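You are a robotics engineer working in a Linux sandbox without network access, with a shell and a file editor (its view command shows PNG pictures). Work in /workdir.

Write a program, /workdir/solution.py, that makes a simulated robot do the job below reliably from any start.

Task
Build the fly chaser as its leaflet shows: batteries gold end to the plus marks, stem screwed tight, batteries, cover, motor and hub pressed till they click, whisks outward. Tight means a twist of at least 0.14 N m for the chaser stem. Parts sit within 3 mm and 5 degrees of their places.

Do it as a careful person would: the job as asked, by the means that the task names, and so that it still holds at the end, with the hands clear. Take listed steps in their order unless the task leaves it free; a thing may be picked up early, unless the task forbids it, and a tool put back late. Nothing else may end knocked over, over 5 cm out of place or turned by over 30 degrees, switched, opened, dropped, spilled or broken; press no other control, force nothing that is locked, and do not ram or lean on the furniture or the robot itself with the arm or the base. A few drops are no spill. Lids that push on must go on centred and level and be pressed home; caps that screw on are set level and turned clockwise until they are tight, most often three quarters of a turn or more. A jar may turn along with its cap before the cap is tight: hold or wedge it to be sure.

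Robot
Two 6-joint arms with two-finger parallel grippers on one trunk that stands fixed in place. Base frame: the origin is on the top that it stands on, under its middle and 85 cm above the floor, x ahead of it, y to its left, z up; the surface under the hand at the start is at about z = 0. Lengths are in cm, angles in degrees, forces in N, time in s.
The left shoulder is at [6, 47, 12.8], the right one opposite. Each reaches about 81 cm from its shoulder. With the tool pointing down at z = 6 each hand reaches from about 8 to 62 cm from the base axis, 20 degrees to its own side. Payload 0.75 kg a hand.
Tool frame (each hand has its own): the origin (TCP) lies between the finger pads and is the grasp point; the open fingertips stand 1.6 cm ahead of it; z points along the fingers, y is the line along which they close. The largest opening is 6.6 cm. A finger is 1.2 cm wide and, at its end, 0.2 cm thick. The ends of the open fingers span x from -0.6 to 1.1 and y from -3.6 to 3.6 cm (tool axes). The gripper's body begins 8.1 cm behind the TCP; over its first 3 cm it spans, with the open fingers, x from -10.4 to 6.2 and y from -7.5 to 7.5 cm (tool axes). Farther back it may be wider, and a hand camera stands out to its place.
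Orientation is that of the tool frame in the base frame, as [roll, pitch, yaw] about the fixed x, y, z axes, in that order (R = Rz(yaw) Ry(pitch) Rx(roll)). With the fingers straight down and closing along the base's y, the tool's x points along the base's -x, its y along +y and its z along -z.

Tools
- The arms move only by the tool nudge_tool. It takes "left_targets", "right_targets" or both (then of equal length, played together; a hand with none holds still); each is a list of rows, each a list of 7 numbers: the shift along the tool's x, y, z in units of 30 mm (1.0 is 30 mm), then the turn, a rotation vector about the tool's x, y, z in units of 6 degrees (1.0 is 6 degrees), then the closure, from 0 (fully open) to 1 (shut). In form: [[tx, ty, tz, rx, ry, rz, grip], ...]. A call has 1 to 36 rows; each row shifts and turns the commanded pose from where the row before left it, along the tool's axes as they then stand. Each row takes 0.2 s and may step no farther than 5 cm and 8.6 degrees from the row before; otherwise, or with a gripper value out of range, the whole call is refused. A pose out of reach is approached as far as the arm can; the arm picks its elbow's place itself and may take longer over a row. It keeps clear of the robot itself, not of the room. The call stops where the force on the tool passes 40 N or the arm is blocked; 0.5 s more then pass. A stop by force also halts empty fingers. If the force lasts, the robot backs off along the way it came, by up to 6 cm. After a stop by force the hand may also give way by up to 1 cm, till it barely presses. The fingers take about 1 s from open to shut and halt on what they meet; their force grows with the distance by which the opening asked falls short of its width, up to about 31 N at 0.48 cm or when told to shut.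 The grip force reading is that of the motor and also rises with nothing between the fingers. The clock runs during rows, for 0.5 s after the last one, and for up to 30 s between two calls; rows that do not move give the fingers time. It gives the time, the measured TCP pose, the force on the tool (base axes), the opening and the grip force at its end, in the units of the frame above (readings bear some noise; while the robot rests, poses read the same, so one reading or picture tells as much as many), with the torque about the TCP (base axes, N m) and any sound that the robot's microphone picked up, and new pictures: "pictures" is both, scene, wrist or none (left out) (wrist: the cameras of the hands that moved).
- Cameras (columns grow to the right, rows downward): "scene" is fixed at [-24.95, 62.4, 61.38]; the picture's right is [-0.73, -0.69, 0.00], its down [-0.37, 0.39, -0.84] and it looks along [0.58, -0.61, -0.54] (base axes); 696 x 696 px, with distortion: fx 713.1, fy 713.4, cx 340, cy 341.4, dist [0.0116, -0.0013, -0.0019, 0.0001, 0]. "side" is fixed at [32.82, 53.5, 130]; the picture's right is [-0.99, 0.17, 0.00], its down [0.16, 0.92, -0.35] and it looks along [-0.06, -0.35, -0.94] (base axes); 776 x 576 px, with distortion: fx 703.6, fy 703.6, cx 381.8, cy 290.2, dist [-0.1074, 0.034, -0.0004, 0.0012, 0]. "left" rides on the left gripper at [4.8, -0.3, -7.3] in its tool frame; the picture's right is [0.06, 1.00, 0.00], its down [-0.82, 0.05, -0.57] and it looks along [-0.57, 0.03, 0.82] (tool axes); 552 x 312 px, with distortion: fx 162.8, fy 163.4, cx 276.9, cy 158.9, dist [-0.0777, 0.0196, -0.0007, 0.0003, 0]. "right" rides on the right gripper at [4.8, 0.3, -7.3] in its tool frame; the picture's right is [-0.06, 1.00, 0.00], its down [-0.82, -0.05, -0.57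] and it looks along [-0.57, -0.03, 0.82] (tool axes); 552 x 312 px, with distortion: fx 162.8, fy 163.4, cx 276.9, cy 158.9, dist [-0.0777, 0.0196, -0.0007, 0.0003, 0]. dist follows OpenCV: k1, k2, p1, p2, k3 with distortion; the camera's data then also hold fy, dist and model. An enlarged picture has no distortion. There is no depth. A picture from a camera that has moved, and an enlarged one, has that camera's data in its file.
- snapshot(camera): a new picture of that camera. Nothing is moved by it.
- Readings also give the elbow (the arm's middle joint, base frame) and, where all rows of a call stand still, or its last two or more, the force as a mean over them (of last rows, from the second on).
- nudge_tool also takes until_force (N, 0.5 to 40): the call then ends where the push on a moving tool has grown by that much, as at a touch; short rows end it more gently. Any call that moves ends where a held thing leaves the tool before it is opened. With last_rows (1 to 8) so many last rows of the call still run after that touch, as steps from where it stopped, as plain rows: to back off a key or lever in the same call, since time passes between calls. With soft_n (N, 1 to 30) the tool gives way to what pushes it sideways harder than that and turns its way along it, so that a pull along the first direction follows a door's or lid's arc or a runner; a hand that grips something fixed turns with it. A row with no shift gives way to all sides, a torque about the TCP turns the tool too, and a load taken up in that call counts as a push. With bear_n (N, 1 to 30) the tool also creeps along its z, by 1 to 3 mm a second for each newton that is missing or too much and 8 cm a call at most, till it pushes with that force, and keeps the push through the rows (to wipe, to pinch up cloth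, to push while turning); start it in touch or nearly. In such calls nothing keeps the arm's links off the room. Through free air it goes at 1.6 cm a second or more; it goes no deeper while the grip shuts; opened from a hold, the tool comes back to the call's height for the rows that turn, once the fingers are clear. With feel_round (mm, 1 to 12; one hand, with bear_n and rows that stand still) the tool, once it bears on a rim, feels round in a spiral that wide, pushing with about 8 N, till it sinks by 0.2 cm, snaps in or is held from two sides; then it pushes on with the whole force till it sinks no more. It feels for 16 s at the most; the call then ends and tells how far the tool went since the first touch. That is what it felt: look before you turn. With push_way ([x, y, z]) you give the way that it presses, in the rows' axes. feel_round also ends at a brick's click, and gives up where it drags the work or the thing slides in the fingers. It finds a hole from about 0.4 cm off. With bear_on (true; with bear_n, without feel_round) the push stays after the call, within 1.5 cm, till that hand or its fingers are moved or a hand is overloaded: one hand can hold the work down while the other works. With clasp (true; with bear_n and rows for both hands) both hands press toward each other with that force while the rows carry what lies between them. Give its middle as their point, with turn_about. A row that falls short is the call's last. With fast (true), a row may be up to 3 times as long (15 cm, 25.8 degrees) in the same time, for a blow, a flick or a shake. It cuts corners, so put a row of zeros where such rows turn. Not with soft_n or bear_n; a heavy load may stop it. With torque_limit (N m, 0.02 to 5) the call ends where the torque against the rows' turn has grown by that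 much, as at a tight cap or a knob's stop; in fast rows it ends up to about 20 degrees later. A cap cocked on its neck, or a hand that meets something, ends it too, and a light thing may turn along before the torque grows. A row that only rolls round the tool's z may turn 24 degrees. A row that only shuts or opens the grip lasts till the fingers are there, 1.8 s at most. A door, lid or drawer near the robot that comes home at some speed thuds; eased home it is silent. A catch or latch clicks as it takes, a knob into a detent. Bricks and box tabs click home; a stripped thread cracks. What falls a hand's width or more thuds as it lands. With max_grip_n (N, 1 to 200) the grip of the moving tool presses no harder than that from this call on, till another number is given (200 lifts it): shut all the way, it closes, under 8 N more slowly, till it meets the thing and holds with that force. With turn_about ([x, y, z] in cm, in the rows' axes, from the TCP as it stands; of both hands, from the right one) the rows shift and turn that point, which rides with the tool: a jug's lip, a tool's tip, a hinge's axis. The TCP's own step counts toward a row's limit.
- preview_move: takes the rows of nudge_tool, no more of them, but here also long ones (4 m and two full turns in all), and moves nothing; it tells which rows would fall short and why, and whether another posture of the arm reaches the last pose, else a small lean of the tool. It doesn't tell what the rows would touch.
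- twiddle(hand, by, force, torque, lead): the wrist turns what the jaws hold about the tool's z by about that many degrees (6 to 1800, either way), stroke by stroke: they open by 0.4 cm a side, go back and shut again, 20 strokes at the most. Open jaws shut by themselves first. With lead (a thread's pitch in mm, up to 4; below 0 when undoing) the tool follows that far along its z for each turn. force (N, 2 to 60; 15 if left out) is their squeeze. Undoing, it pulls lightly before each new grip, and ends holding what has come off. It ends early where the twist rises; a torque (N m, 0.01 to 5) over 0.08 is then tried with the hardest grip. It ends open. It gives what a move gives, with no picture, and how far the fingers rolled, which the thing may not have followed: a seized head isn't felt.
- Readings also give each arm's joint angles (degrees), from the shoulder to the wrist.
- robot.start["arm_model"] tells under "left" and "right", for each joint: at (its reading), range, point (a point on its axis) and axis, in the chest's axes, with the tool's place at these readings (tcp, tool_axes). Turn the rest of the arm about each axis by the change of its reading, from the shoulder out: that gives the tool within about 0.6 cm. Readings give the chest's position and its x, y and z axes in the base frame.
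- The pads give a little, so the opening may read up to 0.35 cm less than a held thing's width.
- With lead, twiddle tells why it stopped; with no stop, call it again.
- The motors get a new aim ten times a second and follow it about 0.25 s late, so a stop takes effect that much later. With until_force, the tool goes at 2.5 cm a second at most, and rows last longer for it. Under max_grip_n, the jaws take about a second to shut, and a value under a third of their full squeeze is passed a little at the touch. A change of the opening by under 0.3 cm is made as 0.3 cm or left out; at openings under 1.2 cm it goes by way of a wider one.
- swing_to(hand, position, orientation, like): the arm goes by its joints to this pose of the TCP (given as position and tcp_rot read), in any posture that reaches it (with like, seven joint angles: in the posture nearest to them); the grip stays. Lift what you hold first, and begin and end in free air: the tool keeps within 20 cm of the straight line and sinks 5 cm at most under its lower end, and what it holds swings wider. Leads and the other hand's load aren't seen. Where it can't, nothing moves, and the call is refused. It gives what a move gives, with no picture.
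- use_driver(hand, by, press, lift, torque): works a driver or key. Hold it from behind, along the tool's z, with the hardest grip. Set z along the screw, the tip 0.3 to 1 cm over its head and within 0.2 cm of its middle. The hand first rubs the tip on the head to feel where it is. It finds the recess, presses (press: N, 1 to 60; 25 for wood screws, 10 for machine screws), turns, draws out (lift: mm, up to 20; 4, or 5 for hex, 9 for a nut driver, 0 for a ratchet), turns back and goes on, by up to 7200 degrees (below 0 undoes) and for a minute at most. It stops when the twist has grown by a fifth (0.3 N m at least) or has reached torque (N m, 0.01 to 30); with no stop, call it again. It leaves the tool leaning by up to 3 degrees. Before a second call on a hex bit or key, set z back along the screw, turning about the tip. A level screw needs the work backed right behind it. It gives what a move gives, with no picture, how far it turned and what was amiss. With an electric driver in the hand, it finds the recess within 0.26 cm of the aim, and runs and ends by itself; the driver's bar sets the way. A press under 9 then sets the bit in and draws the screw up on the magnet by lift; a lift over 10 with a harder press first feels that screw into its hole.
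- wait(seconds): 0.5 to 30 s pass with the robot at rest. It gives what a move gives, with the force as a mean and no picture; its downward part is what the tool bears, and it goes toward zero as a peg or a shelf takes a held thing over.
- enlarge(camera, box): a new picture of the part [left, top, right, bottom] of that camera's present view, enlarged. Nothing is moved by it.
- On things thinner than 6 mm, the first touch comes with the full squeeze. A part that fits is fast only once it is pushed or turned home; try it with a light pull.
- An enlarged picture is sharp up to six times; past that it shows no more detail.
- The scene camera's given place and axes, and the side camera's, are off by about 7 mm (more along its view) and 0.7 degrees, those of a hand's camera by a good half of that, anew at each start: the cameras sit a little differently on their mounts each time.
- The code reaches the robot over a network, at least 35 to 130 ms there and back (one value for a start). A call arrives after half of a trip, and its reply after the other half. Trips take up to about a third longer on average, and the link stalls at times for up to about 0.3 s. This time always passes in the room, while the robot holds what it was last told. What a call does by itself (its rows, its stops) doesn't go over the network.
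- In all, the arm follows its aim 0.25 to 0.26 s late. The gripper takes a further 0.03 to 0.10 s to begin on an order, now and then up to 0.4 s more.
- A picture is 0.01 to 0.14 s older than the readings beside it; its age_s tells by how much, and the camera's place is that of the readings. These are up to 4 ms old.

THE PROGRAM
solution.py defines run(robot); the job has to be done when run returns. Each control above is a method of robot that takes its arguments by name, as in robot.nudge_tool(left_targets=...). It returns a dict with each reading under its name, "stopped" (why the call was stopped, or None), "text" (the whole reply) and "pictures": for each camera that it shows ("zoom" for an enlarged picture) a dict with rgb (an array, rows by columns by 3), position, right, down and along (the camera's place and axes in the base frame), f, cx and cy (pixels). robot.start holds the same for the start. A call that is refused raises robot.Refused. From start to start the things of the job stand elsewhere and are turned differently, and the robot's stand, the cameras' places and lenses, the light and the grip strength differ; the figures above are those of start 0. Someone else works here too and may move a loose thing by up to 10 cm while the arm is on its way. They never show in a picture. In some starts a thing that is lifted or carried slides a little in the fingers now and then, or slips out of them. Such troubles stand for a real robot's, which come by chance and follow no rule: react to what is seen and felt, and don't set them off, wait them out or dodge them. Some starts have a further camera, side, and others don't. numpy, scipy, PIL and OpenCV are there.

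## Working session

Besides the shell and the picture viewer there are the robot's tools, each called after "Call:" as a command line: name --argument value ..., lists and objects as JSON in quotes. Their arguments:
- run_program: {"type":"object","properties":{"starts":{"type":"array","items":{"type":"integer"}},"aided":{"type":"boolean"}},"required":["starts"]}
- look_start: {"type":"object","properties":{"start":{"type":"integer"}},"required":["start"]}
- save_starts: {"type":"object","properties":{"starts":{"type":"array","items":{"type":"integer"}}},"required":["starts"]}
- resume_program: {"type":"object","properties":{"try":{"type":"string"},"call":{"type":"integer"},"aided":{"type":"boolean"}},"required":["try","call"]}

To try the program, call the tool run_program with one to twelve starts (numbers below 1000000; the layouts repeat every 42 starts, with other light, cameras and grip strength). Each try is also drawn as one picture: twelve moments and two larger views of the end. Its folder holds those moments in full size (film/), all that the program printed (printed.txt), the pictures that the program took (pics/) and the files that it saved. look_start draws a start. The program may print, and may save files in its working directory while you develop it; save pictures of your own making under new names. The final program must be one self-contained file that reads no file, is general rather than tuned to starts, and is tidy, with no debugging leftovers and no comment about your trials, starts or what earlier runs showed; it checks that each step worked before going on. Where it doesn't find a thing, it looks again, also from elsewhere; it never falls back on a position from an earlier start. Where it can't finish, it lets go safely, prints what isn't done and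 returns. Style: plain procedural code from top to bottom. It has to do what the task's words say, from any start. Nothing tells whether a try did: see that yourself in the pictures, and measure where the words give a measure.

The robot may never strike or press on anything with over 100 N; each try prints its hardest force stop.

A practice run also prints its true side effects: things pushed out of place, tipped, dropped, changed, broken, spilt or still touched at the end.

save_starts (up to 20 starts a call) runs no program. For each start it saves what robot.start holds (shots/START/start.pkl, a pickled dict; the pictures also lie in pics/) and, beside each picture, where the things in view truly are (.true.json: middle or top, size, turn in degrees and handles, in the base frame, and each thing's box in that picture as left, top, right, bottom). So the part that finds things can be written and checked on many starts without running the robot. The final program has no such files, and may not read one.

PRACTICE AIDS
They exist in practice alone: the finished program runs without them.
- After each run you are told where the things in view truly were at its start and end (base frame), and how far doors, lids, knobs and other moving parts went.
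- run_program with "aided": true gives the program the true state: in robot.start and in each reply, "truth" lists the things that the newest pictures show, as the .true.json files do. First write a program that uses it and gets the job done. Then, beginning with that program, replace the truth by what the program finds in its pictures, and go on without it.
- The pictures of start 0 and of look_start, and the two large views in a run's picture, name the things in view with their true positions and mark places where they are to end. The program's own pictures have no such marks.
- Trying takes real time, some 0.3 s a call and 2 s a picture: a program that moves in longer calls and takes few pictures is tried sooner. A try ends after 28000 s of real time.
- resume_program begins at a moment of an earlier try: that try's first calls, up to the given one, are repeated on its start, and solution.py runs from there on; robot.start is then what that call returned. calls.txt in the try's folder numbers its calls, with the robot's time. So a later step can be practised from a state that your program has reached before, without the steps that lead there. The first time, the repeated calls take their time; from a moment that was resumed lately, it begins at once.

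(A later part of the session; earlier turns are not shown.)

Call:
run_program --starts '[24,2,0,4,7,8]' --aided true

```text
start 24: the program ran to its end; ended at 1241 s after 1143 calls; force stops 4, the hardest at 50 N; side effects: none; picture: runs/048_start24/film.png
truly, at the start (base frame, cm): fly chaser base middle [29.9, 9.8, 2.9], turned 100.0 degrees; pink fly whisk middle [32.2, 27.3, 2.4], turned -90.0 degrees; pink fly whisk middle [38.7, 27.3, 2.4], turned -90.0 degrees; chaser battery middle [33.9, 43.6, 0.7], turned -172.0 degrees; chaser battery middle [21.0, 29.9, 1.5], turned -62.0 degrees; battery cover middle [30.0, -12.3, 2.8], turned -161.0 degrees; chaser stem middle [37.7, -9.0, 7.5], turned 90.0 degrees; motor head middle [40.5, -23.8, 2.5], turned 127.0 degrees; red rotor hub middle [32.8, -24.4, 1.6], turned -137.0 degrees; small parts board middle [32.2, 6.0, 1.6], turned -90.0 degrees; fly chaser leaflet middle [58.0, -4.5, 13.3], turned -90.0 degrees; market dial scale pan middle [55.3, 28.7, 20.3], slid to 0.0 (shut 0.0, open 1.6); market dial scale middle [54.9, 28.6, 8.5], turned -82.0 degrees; order card middle [28.0, -32.0, 0.0], turned -90.0 degrees; cookie can lid middle [26.5, 43.5, 0.2], turned 90.0 degrees; label printer print button middle [51.0, 44.5, 7.8], slid to -0.0 (shut 0.0, open 0.2)
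truly, at the end (base frame, cm): fly chaser base middle [30.3, 10.2, 2.9], turned 100.0 degrees; pink fly whisk middle [32.5, 27.7, 2.4], turned -89.0 degrees; pink fly whisk middle [39.0, 27.8, 2.4], turned -89.0 degrees; chaser battery middle [29.3, 6.9, 4.1], turned 100.0 degrees; chaser battery middle [32.4, 7.5, 4.1], turned 100.0 degrees; battery cover middle [33.3, -7.7, 2.8], turned -172.0 degrees; chaser stem middle [38.5, -8.5, 7.5], turned 83.0 degrees; motor head middle [41.6, -22.9, 2.4], turned 70.0 degrees; red rotor hub middle [33.7, -24.0, 1.6], turned -136.0 degrees; cookie can lid middle [26.9, 43.4, 0.2], turned 90.0 degrees; order card middle [28.0, -32.0, 0.0], turned -90.0 degrees; empty cookie can middle [27.0, 54.0, 5.0], turned 90.0 degrees; wafer rolls bag middle [31.9, -48.9, 1.3]; cookie can lid middle [27.0, 65.0, 10.2], turned 90.0 degrees; market dial scale pan middle [55.3, 28.7, 20.3], slid to 0.0 (shut 0.0, open 1.6); impulse bag sealer press arm middle [55.0, -41.4, 13.2], turned to -24.0 degrees (shut -24.0, open 0.0)
truly, parts that move: market dial scale pan slides from 0 (shut) to 16 (open) mm: 0 at the start, 0 to 0 on the way, 0 at the end; label printer print button slides from 0 (shut) to 2 (open) mm: -0 at the start, -0 to -0 on the way, -0 at the end; impulse bag sealer press arm turns from -24 (shut) to 0 (open) degrees: -24 at the start, -24 to -24 on the way, -24 at the end; impulse bag sealer film dial turns from 0 (shut) to 90 (open) degrees: 0 at the start, 0 to 0 on the way, 0 at the end; label printer roll cover turns from 0 (shut) to 100 (open) degrees: -0 at the start, -0 to -0 on the way, -0 at the end
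battery: the place is out of reach
battery: the battery does not go in
battery: the battery does not go in
battery: the battery does not go in
battery: the battery does not go in
cover: stopped in row 1 (right hand): the force on the tool passed its limit at 45 N (the readings are from after the stop)
cover: stopped in row 1 (right hand): the force on the tool passed its limit at 44 N (the readings are from after the stop)
cover: the fingers do not get at the cover
cover: the fingers do not get at the cover
cover: the fingers do not get at the cover
cover: the fingers do not get at the cover
cover: the fingers do not get at the cover
cover: stopped in row 1 (right hand): the force on the tool passed its limit at 43 N (the readings are from after the stop)
cover: the fingers do not get at the cover
cover: the fingers do not get at the cover
cover: stopped in row 1 (right hand): the force on the tool passed its limit at 50 N (the readings are from after the stop)
Giving up: the cover is not home. Not fitted: cover, stem, motor, hub, whisk, whisk.

start 2: the program ran to its end; ended at 1209 s after 1043 calls; force stops 0; side effects: none; picture: runs/048_start2/film.png
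truly, at the start (base frame, cm): fly chaser base middle [25.8, 20.7, 2.9], turned -24.0 degrees; pink fly whisk middle [31.5, 37.4, 2.4], turned -89.0 degrees; pink fly whisk middle [38.0, 37.5, 2.4], turned -89.0 degrees; chaser battery middle [22.8, 46.2, 1.5], turned 43.0 degrees; chaser battery middle [22.0, 39.7, 1.5], turned -120.0 degrees; battery cover middle [26.2, 0.4, 2.8], turned -89.0 degrees; chaser stem middle [37.7, 1.2, 7.5], turned 91.0 degrees; motor head middle [43.6, 10.3, 2.4], turned -117.0 degrees; red rotor hub middle [29.4, -7.0, 1.6], turned 36.0 degrees; impulse bag sealer film dial middle [49.9, -49.5, 5.6], turned to 0.0 degrees (shut 0.0, open 90.0); wafer rolls bag middle [31.9, -38.9, 1.3]; impulse bag sealer press arm middle [55.0, -31.4, 13.2], turned to -24.0 degrees (shut -24.0, open 0.0); impulse bag sealer middle [50.0, -35.0, 4.3], turned -90.0 degrees; ribbon reel middle [47.0, -65.0, 1.1], turned 90.0 degrees; market dial scale pan middle [56.8, 38.8, 20.3], slid to 0.0 (shut 0.0, open 1.6); cookie can lid middle [26.5, 53.5, 0.2], turned 90.0 degrees
truly, at the end (base frame, cm): fly chaser base middle [25.6, 20.9, 2.9], turned -23.0 degrees; pink fly whisk middle [33.1, 27.1, 21.5], turned 67.0 degrees; pink fly whisk middle [26.4, 11.1, 21.3], turned -113.0 degrees; chaser battery middle [23.5, 23.5, 4.1], turned -23.0 degrees; chaser battery middle [22.2, 20.5, 4.1], turned -23.0 degrees; battery cover middle [22.8, 22.0, 5.0], turned -23.0 degrees; chaser stem middle [29.8, 19.1, 10.1], turned 136.0 degrees; motor head middle [29.8, 19.1, 18.3], turned -147.0 degrees; red rotor hub middle [29.7, 19.1, 20.7], turned 67.0 degrees; wafer rolls bag middle [31.9, -38.9, 1.3]; cookie can lid middle [26.5, 53.5, 0.2], turned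 90.0 degrees; order card middle [28.0, -22.0, 0.0], turned -90.0 degrees; market dial scale pan middle [56.8, 38.8, 20.3], slid to 0.0 (shut 0.0, open 1.6); impulse bag sealer press arm middle [55.0, -31.4, 13.2], turned to -24.0 degrees (shut -24.0, open 0.0); small parts board middle [31.7, 16.1, 1.6], turned -89.0 degrees; empty cookie can middle [27.0, 64.0, 5.0], turned 90.0 degrees
truly, parts that move: impulse bag sealer film dial turns from 0 (shut) to 90 (open) degrees: 0 at the start, 0 to 0 on the way, 0 at the end; impulse bag sealer press arm turns from -24 (shut) to 0 (open) degrees: -24 at the start, -24 to -24 on the way, -24 at the end; market dial scale pan slides from 0 (shut) to 16 (open) mm: 0 at the start, 0 to 0 on the way, 0 at the end; label printer print button slides from 0 (shut) to 2 (open) mm: -0 at the start, -0 to -0 on the way, -0 at the end; label printer roll cover turns from 0 (shut) to 100 (open) degrees: -0 at the start, -0 to -0 on the way, -0 at the end
battery: the fingers missed the battery
battery: the fingers missed the battery
battery: the fingers do not get at the battery
hub: the hub is not where it was seen

start 0: the program ran to its end; ended at 1899 s after 1608 calls; force stops 5, the hardest at 53 N; side effects: fly whisk0 is still touched; picture: runs/048_start0/film.png
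truly, at the start (base frame, cm): fly chaser base middle [23.0, -0.1, 2.8], turned -18.0 degrees; pink fly whisk middle [33.4, 30.1, 2.0], turned 146.0 degrees; pink fly whisk middle [40.5, 15.7, 2.3], turned 116.0 degrees; chaser battery middle [23.0, 29.3, 1.5], turned 61.0 degrees; chaser battery middle [48.8, 34.0, 0.7], turned 117.0 degrees; battery cover middle [21.6, -14.0, 2.8], turned -156.0 degrees; chaser stem middle [37.7, -14.0, 7.5], turned 90.0 degrees; motor head middle [46.2, -15.2, 1.6], turned 20.0 degrees; red rotor hub middle [29.5, -22.5, 1.6], turned -155.0 degrees; market dial scale pan middle [58.4, 22.7, 20.3], slid to 0.0 (shut 0.0, open 1.6); small parts board middle [32.2, 1.0, 1.6], turned -90.0 degrees; fly chaser leaflet middle [58.0, -9.5, 13.3], turned -90.0 degrees; market dial scale middle [58.0, 22.7, 8.5], turned -94.0 degrees; cookie can lid middle [26.5, 38.5, 0.2], turned 90.0 degrees; label printer print button middle [51.0, 39.5, 7.8], slid to -0.0 (shut 0.0, open 0.2); order card middle [28.0, -37.0, 0.0], turned -90.0 degrees
truly, at the end (base frame, cm): fly chaser base middle [23.1, -0.2, 2.8], turned -21.0 degrees; pink fly whisk middle [29.4, -37.6, 25.9], turned 0.0 degrees; pink fly whisk middle [37.0, -4.8, 17.8], turned -15.0 degrees; chaser battery middle [20.8, 2.4, 4.0], turned -20.0 degrees; chaser battery middle [19.7, -0.7, 3.9], turned -21.0 degrees; battery cover middle [20.3, 0.8, 4.7], turned -21.0 degrees; chaser stem middle [27.2, -1.9, 10.1], turned 87.0 degrees; motor head middle [28.1, -2.3, 18.8], turned 93.0 degrees; red rotor hub middle [29.1, -2.7, 21.0], turned 165.0 degrees; empty cookie can middle [27.0, 49.0, 5.0], turned 90.0 degrees; cookie can lid middle [27.0, 60.0, 10.2], turned 90.0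 degrees; cookie can lid middle [26.5, 38.5, 0.2], turned 90.0 degrees; order card middle [28.0, -37.0, 0.0], turned -90.0 degrees; cashew cookie middle [27.0, 60.0, 4.3], turned 90.0 degrees; wafer rolls bag middle [31.9, -53.9, 1.3]; full cookie can middle [27.0, 60.0, 5.0], turned 90.0 degrees
truly, parts that move: market dial scale pan slides from 0 (shut) to 16 (open) mm: 0 at the start, 0 to 0 on the way, 0 at the end; label printer print button slides from 0 (shut) to 2 (open) mm: -0 at the start, -0 to -0 on the way, -0 at the end; label printer roll cover turns from 0 (shut) to 100 (open) degrees: -0 at the start, -0 to -0 on the way, -0 at the end; impulse bag sealer press arm turns from -24 (shut) to 0 (open) degrees: -24 at the start, -24 to -24 on the way, -24 at the end; impulse bag sealer film dial turns from 0 (shut) to 90 (open) degrees: 0 at the start, 0 to 0 on the way, 0 at the end; can seamer lifting lever turns from 0 (shut) to 50 (open) degrees: 0 at the start, 0 to 0 on the way, 0 at the end
battery: the battery does not show in the fingers
battery: the battery slipped out of the fingers
battery: the fingers do not get at the battery
battery: the battery has slid in the fingers
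whisk: the whisk is not where it was seen
whisk: stopped in row 1 (right hand): the force on the tool passed its limit at 40 N (the readings are from after the stop)
whisk: the whisk and the hub do not show as they should
whisk: the place is out of reach
whisk: the whisk and the hub do not show as they should
whisk: the whisk and the hub do not show as they should
whisk: the whisk and the hub do not show as they should
whisk: the whisk and the hub do not show as they should
whisk: the whisk and the hub do not show as they should
whisk: the whisk and the hub do not show as they should
whisk: the whisk and the hub do not show as they should
Giving up: the whisk is not home. Not fitted: whisk, whisk.

start 4: the program ran to its end; ended at 1311 s after 1050 calls; force stops 0; side effects: none; picture: runs/048_start4/film.png
truly, at the start (base frame, cm): fly chaser base middle [20.0, 7.9, 2.7], turned -156.0 degrees; pink fly whisk middle [32.2, 27.4, 2.4], turned -90.0 degrees; pink fly whisk middle [42.1, 34.1, 0.6], turned 123.0 degrees; chaser battery middle [26.4, 19.0, 1.5], turned -112.0 degrees; chaser battery middle [21.1, 38.3, 1.2], turned 98.0 degrees; battery cover middle [34.2, -22.9, 2.8], turned 160.0 degrees; chaser stem middle [37.7, -9.0, 7.5], turned 90.0 degrees; motor head middle [37.3, 5.8, 2.5], turned 113.0 degrees; red rotor hub middle [23.7, -20.4, 1.6], turned -15.0 degrees; small parts board middle [32.2, 6.0, 1.6], turned -90.0 degrees; market dial scale pan middle [60.8, 27.3, 20.3], slid to 0.0 (shut 0.0, open 1.6); label printer print button middle [51.0, 44.5, 7.8], slid to -0.0 (shut 0.0, open 0.2); market dial scale middle [60.5, 27.2, 8.5], turned -86.0 degrees; fly chaser leaflet middle [58.0, -4.5, 13.3], turned -90.0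 degrees; cookie can lid middle [26.5, 43.5, 0.2], turned 90.0 degrees; label printer roll cover middle [58.3, 47.0, 10.4], turned to -0.0 degrees (shut 0.0, open 100.0)
truly, at the end (base frame, cm): fly chaser base middle [33.4, 14.5, 3.6], turned 153.0 degrees; pink fly whisk middle [37.4, -24.2, 2.0], turned -93.0 degrees; pink fly whisk middle [44.5, 34.2, 0.4], turned 132.0 degrees; chaser battery middle [36.9, 14.5, 4.5], turned 153.0 degrees; chaser battery middle [35.4, 11.7, 4.5], turned 152.0 degrees; battery cover middle [36.2, 13.1, 5.3], turned 153.0 degrees; chaser stem middle [30.0, 16.3, 11.2], turned 97.0 degrees; motor head middle [41.9, 1.2, 2.4], turned 120.0 degrees; red rotor hub middle [28.7, -25.5, 1.6], turned -16.0 degrees; cookie can lid middle [26.5, 43.5, 0.2], turned 90.0 degrees; order card middle [29.9, -35.0, 0.0], turned -90.0 degrees; empty cookie can middle [27.0, 54.0, 5.0], turned 90.0 degrees; wafer rolls bag middle [32.0, -48.9, 1.3]; cookie can lid middle [27.0, 65.0, 10.2], turned 90.0 degrees; label printer print button middle [51.0, 44.5, 7.8], slid to -0.0 (shut 0.0, open 0.2); impulse bag sealer press arm middle [55.0, -41.4, 13.2], turned to -24.0 degrees (shut -24.0, open 0.0)
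truly, parts that move: market dial scale pan slides from 0 (shut) to 16 (open) mm: 0 at the start, 0 to 0 on the way, 0 at the end; label printer print button slides from 0 (shut) to 2 (open) mm: -0 at the start, -0 to -0 on the way, -0 at the end; label printer roll cover turns from 0 (shut) to 100 (open) degrees: -0 at the start, -0 to -0 on the way, -0 at the end; impulse bag sealer press arm turns from -24 (shut) to 0 (open) degrees: -24 at the start, -24 to -24 on the way, -24 at the end; impulse bag sealer film dial turns from 0 (shut) to 90 (open) degrees: 0 at the start, 0 to 0 on the way, 0 at the end
cover: the cover slipped out of the fingers
stem: the stem and the base do not show as they should
stem: the stem slipped out of the fingers
stem: no grasp brings the stem to its place
stem: the stem is not where it was seen
stem: no grasp brings the stem to its place
stem: no grasp brings the stem to its place
stem: no grasp brings the stem to its place
stem: no grasp brings the stem to its place
stem: the stem is not where it was seen
stem: the stem is not where it was seen
stem: the stem is not where it was seen
Giving up: the stem is not home. Not fitted: stem, motor, hub, whisk, whisk.

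start 7: the program ran to its end; ended at 1285 s after 1063 calls; force stops 1, the hardest at 40 N; side effects: none; picture: runs/048_start7/film.png
truly, at the start (base frame, cm): fly chaser base middle [21.0, -12.7, 2.7], turned 165.0 degrees; pink fly whisk middle [25.0, 21.1, 1.3], turned -29.0 degrees; pink fly whisk middle [38.7, 17.3, 2.4], turned -90.0 degrees; chaser battery middle [37.4, 30.4, 0.7], turned -176.0 degrees; chaser battery middle [44.9, 20.8, 1.3], turned -170.0 degrees; battery cover middle [25.4, -31.8, 2.8], turned -12.0 degrees; chaser stem middle [37.7, -19.0, 7.5], turned 90.0 degrees; motor head middle [39.5, -23.7, 2.4], turned -165.0 degrees; red rotor hub middle [35.5, -34.2, 1.6], turned -90.0 degrees; market dial scale pan middle [59.3, 17.5, 20.3], slid to 0.0 (shut 0.0, open 1.6); fly chaser leaflet middle [57.8, -14.9, 13.3], turned -88.0 degrees; small parts board middle [32.2, -4.0, 1.6], turned -90.0 degrees; impulse bag sealer press arm middle [55.0, -51.4, 13.2], turned to -24.0 degrees (shut -24.0, open 0.0); order card middle [28.0, -42.0, 0.0], turned -90.0 degrees; market dial scale middle [59.0, 17.5, 8.5], turned -92.0 degrees; cookie can lid middle [26.5, 33.5, 0.2], turned 90.0 degrees
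truly, at the end (base frame, cm): fly chaser base middle [20.3, -13.2, 2.7], turned 171.0 degrees; pink fly whisk middle [24.6, 4.3, 0.8], turned -5.0 degrees; pink fly whisk middle [36.0, -2.8, 1.2], turned 80.0 degrees; chaser battery middle [22.9, -15.2, 4.1], turned 170.0 degrees; chaser battery middle [23.4, -12.1, 4.2], turned 171.0 degrees; battery cover middle [23.1, -13.6, 5.0], turned 170.0 degrees; chaser stem middle [15.2, -12.4, 9.5], turned -68.0 degrees; motor head middle [14.6, -12.4, 17.6], turned -8.0 degrees; red rotor hub middle [14.3, -12.5, 20.1], turned -112.0 degrees; empty cookie can middle [27.0, 44.0, 5.0], turned 90.0 degrees; cookie can lid middle [26.5, 33.5, 0.2], turned 90.0 degrees; order card middle [28.0, -42.0, 0.0], turned -90.0 degrees; cashew cookie middle [27.0, 55.0, 4.3], turned 90.0 degrees; full cookie can middle [27.0, 55.0, 5.0], turned 90.0 degrees; cashew cookie middle [27.0, 55.0, 3.4], turned 90.0 degrees; cashew cookie middle [27.0, 55.0, 2.5], turned 90.0 degrees
truly, parts that move: market dial scale pan slides from 0 (shut) to 16 (open) mm: 0 at the start, 0 to 0 on the way, 0 at the end; impulse bag sealer press arm turns from -24 (shut) to 0 (open) degrees: -24 at the start, -24 to -24 on the way, -24 at the end; label printer roll cover turns from 0 (shut) to 100 (open) degrees: -0 at the start, -0 to -0 on the way, -0 at the end; can seamer lifting lever turns from 0 (shut) to 50 (open) degrees: 0 at the start, 0 to 0 on the way, 0 at the end; label printer print button slides from 0 (shut) to 2 (open) mm: -0 at the start, -0 to -0 on the way, -0 at the end; impulse bag sealer film dial turns from 0 (shut) to 90 (open) degrees: 0 at the start, 0 to 0 on the way, 0 at the end
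whisk: the whisk does not show in the fingers
whisk: the whisk does not show in the fingers
whisk: the whisk does not show in the fingers
whisk: the whisk does not show in the fingers
whisk: the whisk does not show in the fingers
whisk: the whisk does not show in the fingers
whisk: the whisk does not show in the fingers
whisk: the whisk does not show in the fingers
whisk: the whisk does not show in the fingers
whisk: the whisk slipped out of the fingers
whisk: the whisk does not show in the fingers
Giving up: the whisk is not home. Not fitted: whisk, whisk.

start 8: the program ran to its end; ended at 1352 s after 1135 calls; force stops 0; side effects: none; picture: runs/048_start8/film.png
truly, at the start (base frame, cm): fly chaser base middle [16.2, 9.8, 2.8], turned 32.0 degrees; pink fly whisk middle [27.2, 27.4, 2.4], turned -90.0 degrees; pink fly whisk middle [33.7, 27.4, 2.4], turned -90.0 degrees; chaser battery middle [17.4, 27.4, 1.5], turned -32.0 degrees; chaser battery middle [22.3, 22.7, 1.5], turned -105.0 degrees; battery cover middle [25.1, -11.3, 2.8], turned -95.0 degrees; chaser stem middle [32.7, -9.0, 7.5], turned 90.0 degrees; motor head middle [34.4, 7.9, 2.4], turned -116.0 degrees; red rotor hub middle [23.2, -24.3, 1.6], turned 36.0 degrees; market dial scale pan middle [51.2, 29.2, 20.3], slid to 0.0 (shut 0.0, open 1.6); fly chaser leaflet middle [51.2, -3.7, 13.3], turned -90.0 degrees; small parts board middle [27.2, 6.0, 1.6], turned -90.0 degrees; market dial scale middle [50.8, 29.2, 8.5], turned -97.0 degrees; label printer print button middle [46.0, 44.5, 7.8], slid to -0.0 (shut 0.0, open 0.2); cookie can lid middle [21.5, 43.5, 0.2], turned 90.0 degrees; label printer roll cover middle [53.3, 47.0, 10.4], turned to -0.0 degrees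 (shut 0.0, open 100.0)
truly, at the end (base frame, cm): fly chaser base middle [23.0, 18.6, 3.7], turned 160.0 degrees; pink fly whisk middle [27.9, 27.8, 2.6], turned -90.0 degrees; pink fly whisk middle [34.3, 27.8, 2.4], turned -91.0 degrees; chaser battery middle [25.4, 16.0, 4.5], turned 159.0 degrees; chaser battery middle [26.5, 19.0, 4.5], turned 160.0 degrees; battery cover middle [26.0, 17.4, 5.4], turned -20.0 degrees; chaser stem middle [19.4, 19.8, 11.3], turned 103.0 degrees; motor head middle [34.8, 8.1, 2.4], turned -116.0 degrees; red rotor hub middle [23.3, -23.9, 1.6], turned 36.0 degrees; cookie can lid middle [21.5, 43.5, 0.2], turned 90.0 degrees; order card middle [23.0, -32.0, 0.0], turned -90.0 degrees; empty cookie can middle [22.0, 54.0, 5.0], turned 90.0 degrees; market dial scale pan middle [51.2, 29.2, 20.3], slid to 0.0 (shut 0.0, open 1.6); wafer rolls bag middle [27.0, -48.9, 1.3]; impulse bag sealer press arm middle [50.0, -41.4, 13.2], turned to -24.0 degrees (shut -24.0, open 0.0); label printer print button middle [46.0, 44.5, 7.8], slid to -0.0 (shut 0.0, open 0.2)
truly, parts that move: market dial scale pan slides from 0 (shut) to 16 (open) mm: 0 at the start, 0 to 0 on the way, 0 at the end; label printer print button slides from 0 (shut) to 2 (open) mm: -0 at the start, -0 to -0 on the way, -0 at the end; label printer roll cover turns from 0 (shut) to 100 (open) degrees: -0 at the start, -0 to -0 on the way, -0 at the end; impulse bag sealer press arm turns from -24 (shut) to 0 (open) degrees: -24 at the start, -24 to -24 on the way, -24 at the end; impulse bag sealer film dial turns from 0 (shut) to 90 (open) degrees: 0 at the start, 0 to 0 on the way, 0 at the end
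battery: the battery does not go in
battery: the battery does not go in
stem: the stem and the base do not show as they should
stem: the stem does not show in the fingers
stem: the stem slipped out of the fingers
stem: the stem is not where it was seen
stem: the stem is not where it was seen
stem: no grasp brings the stem to its place
stem: no grasp brings the stem to its place
stem: the stem is not where it was seen
stem: no grasp brings the stem to its place
stem: the stem is not where it was seen
stem: the stem is not where it was seen
Giving up: the stem is not home. Not fitted: stem, motor, hub, whisk, whisk.
```

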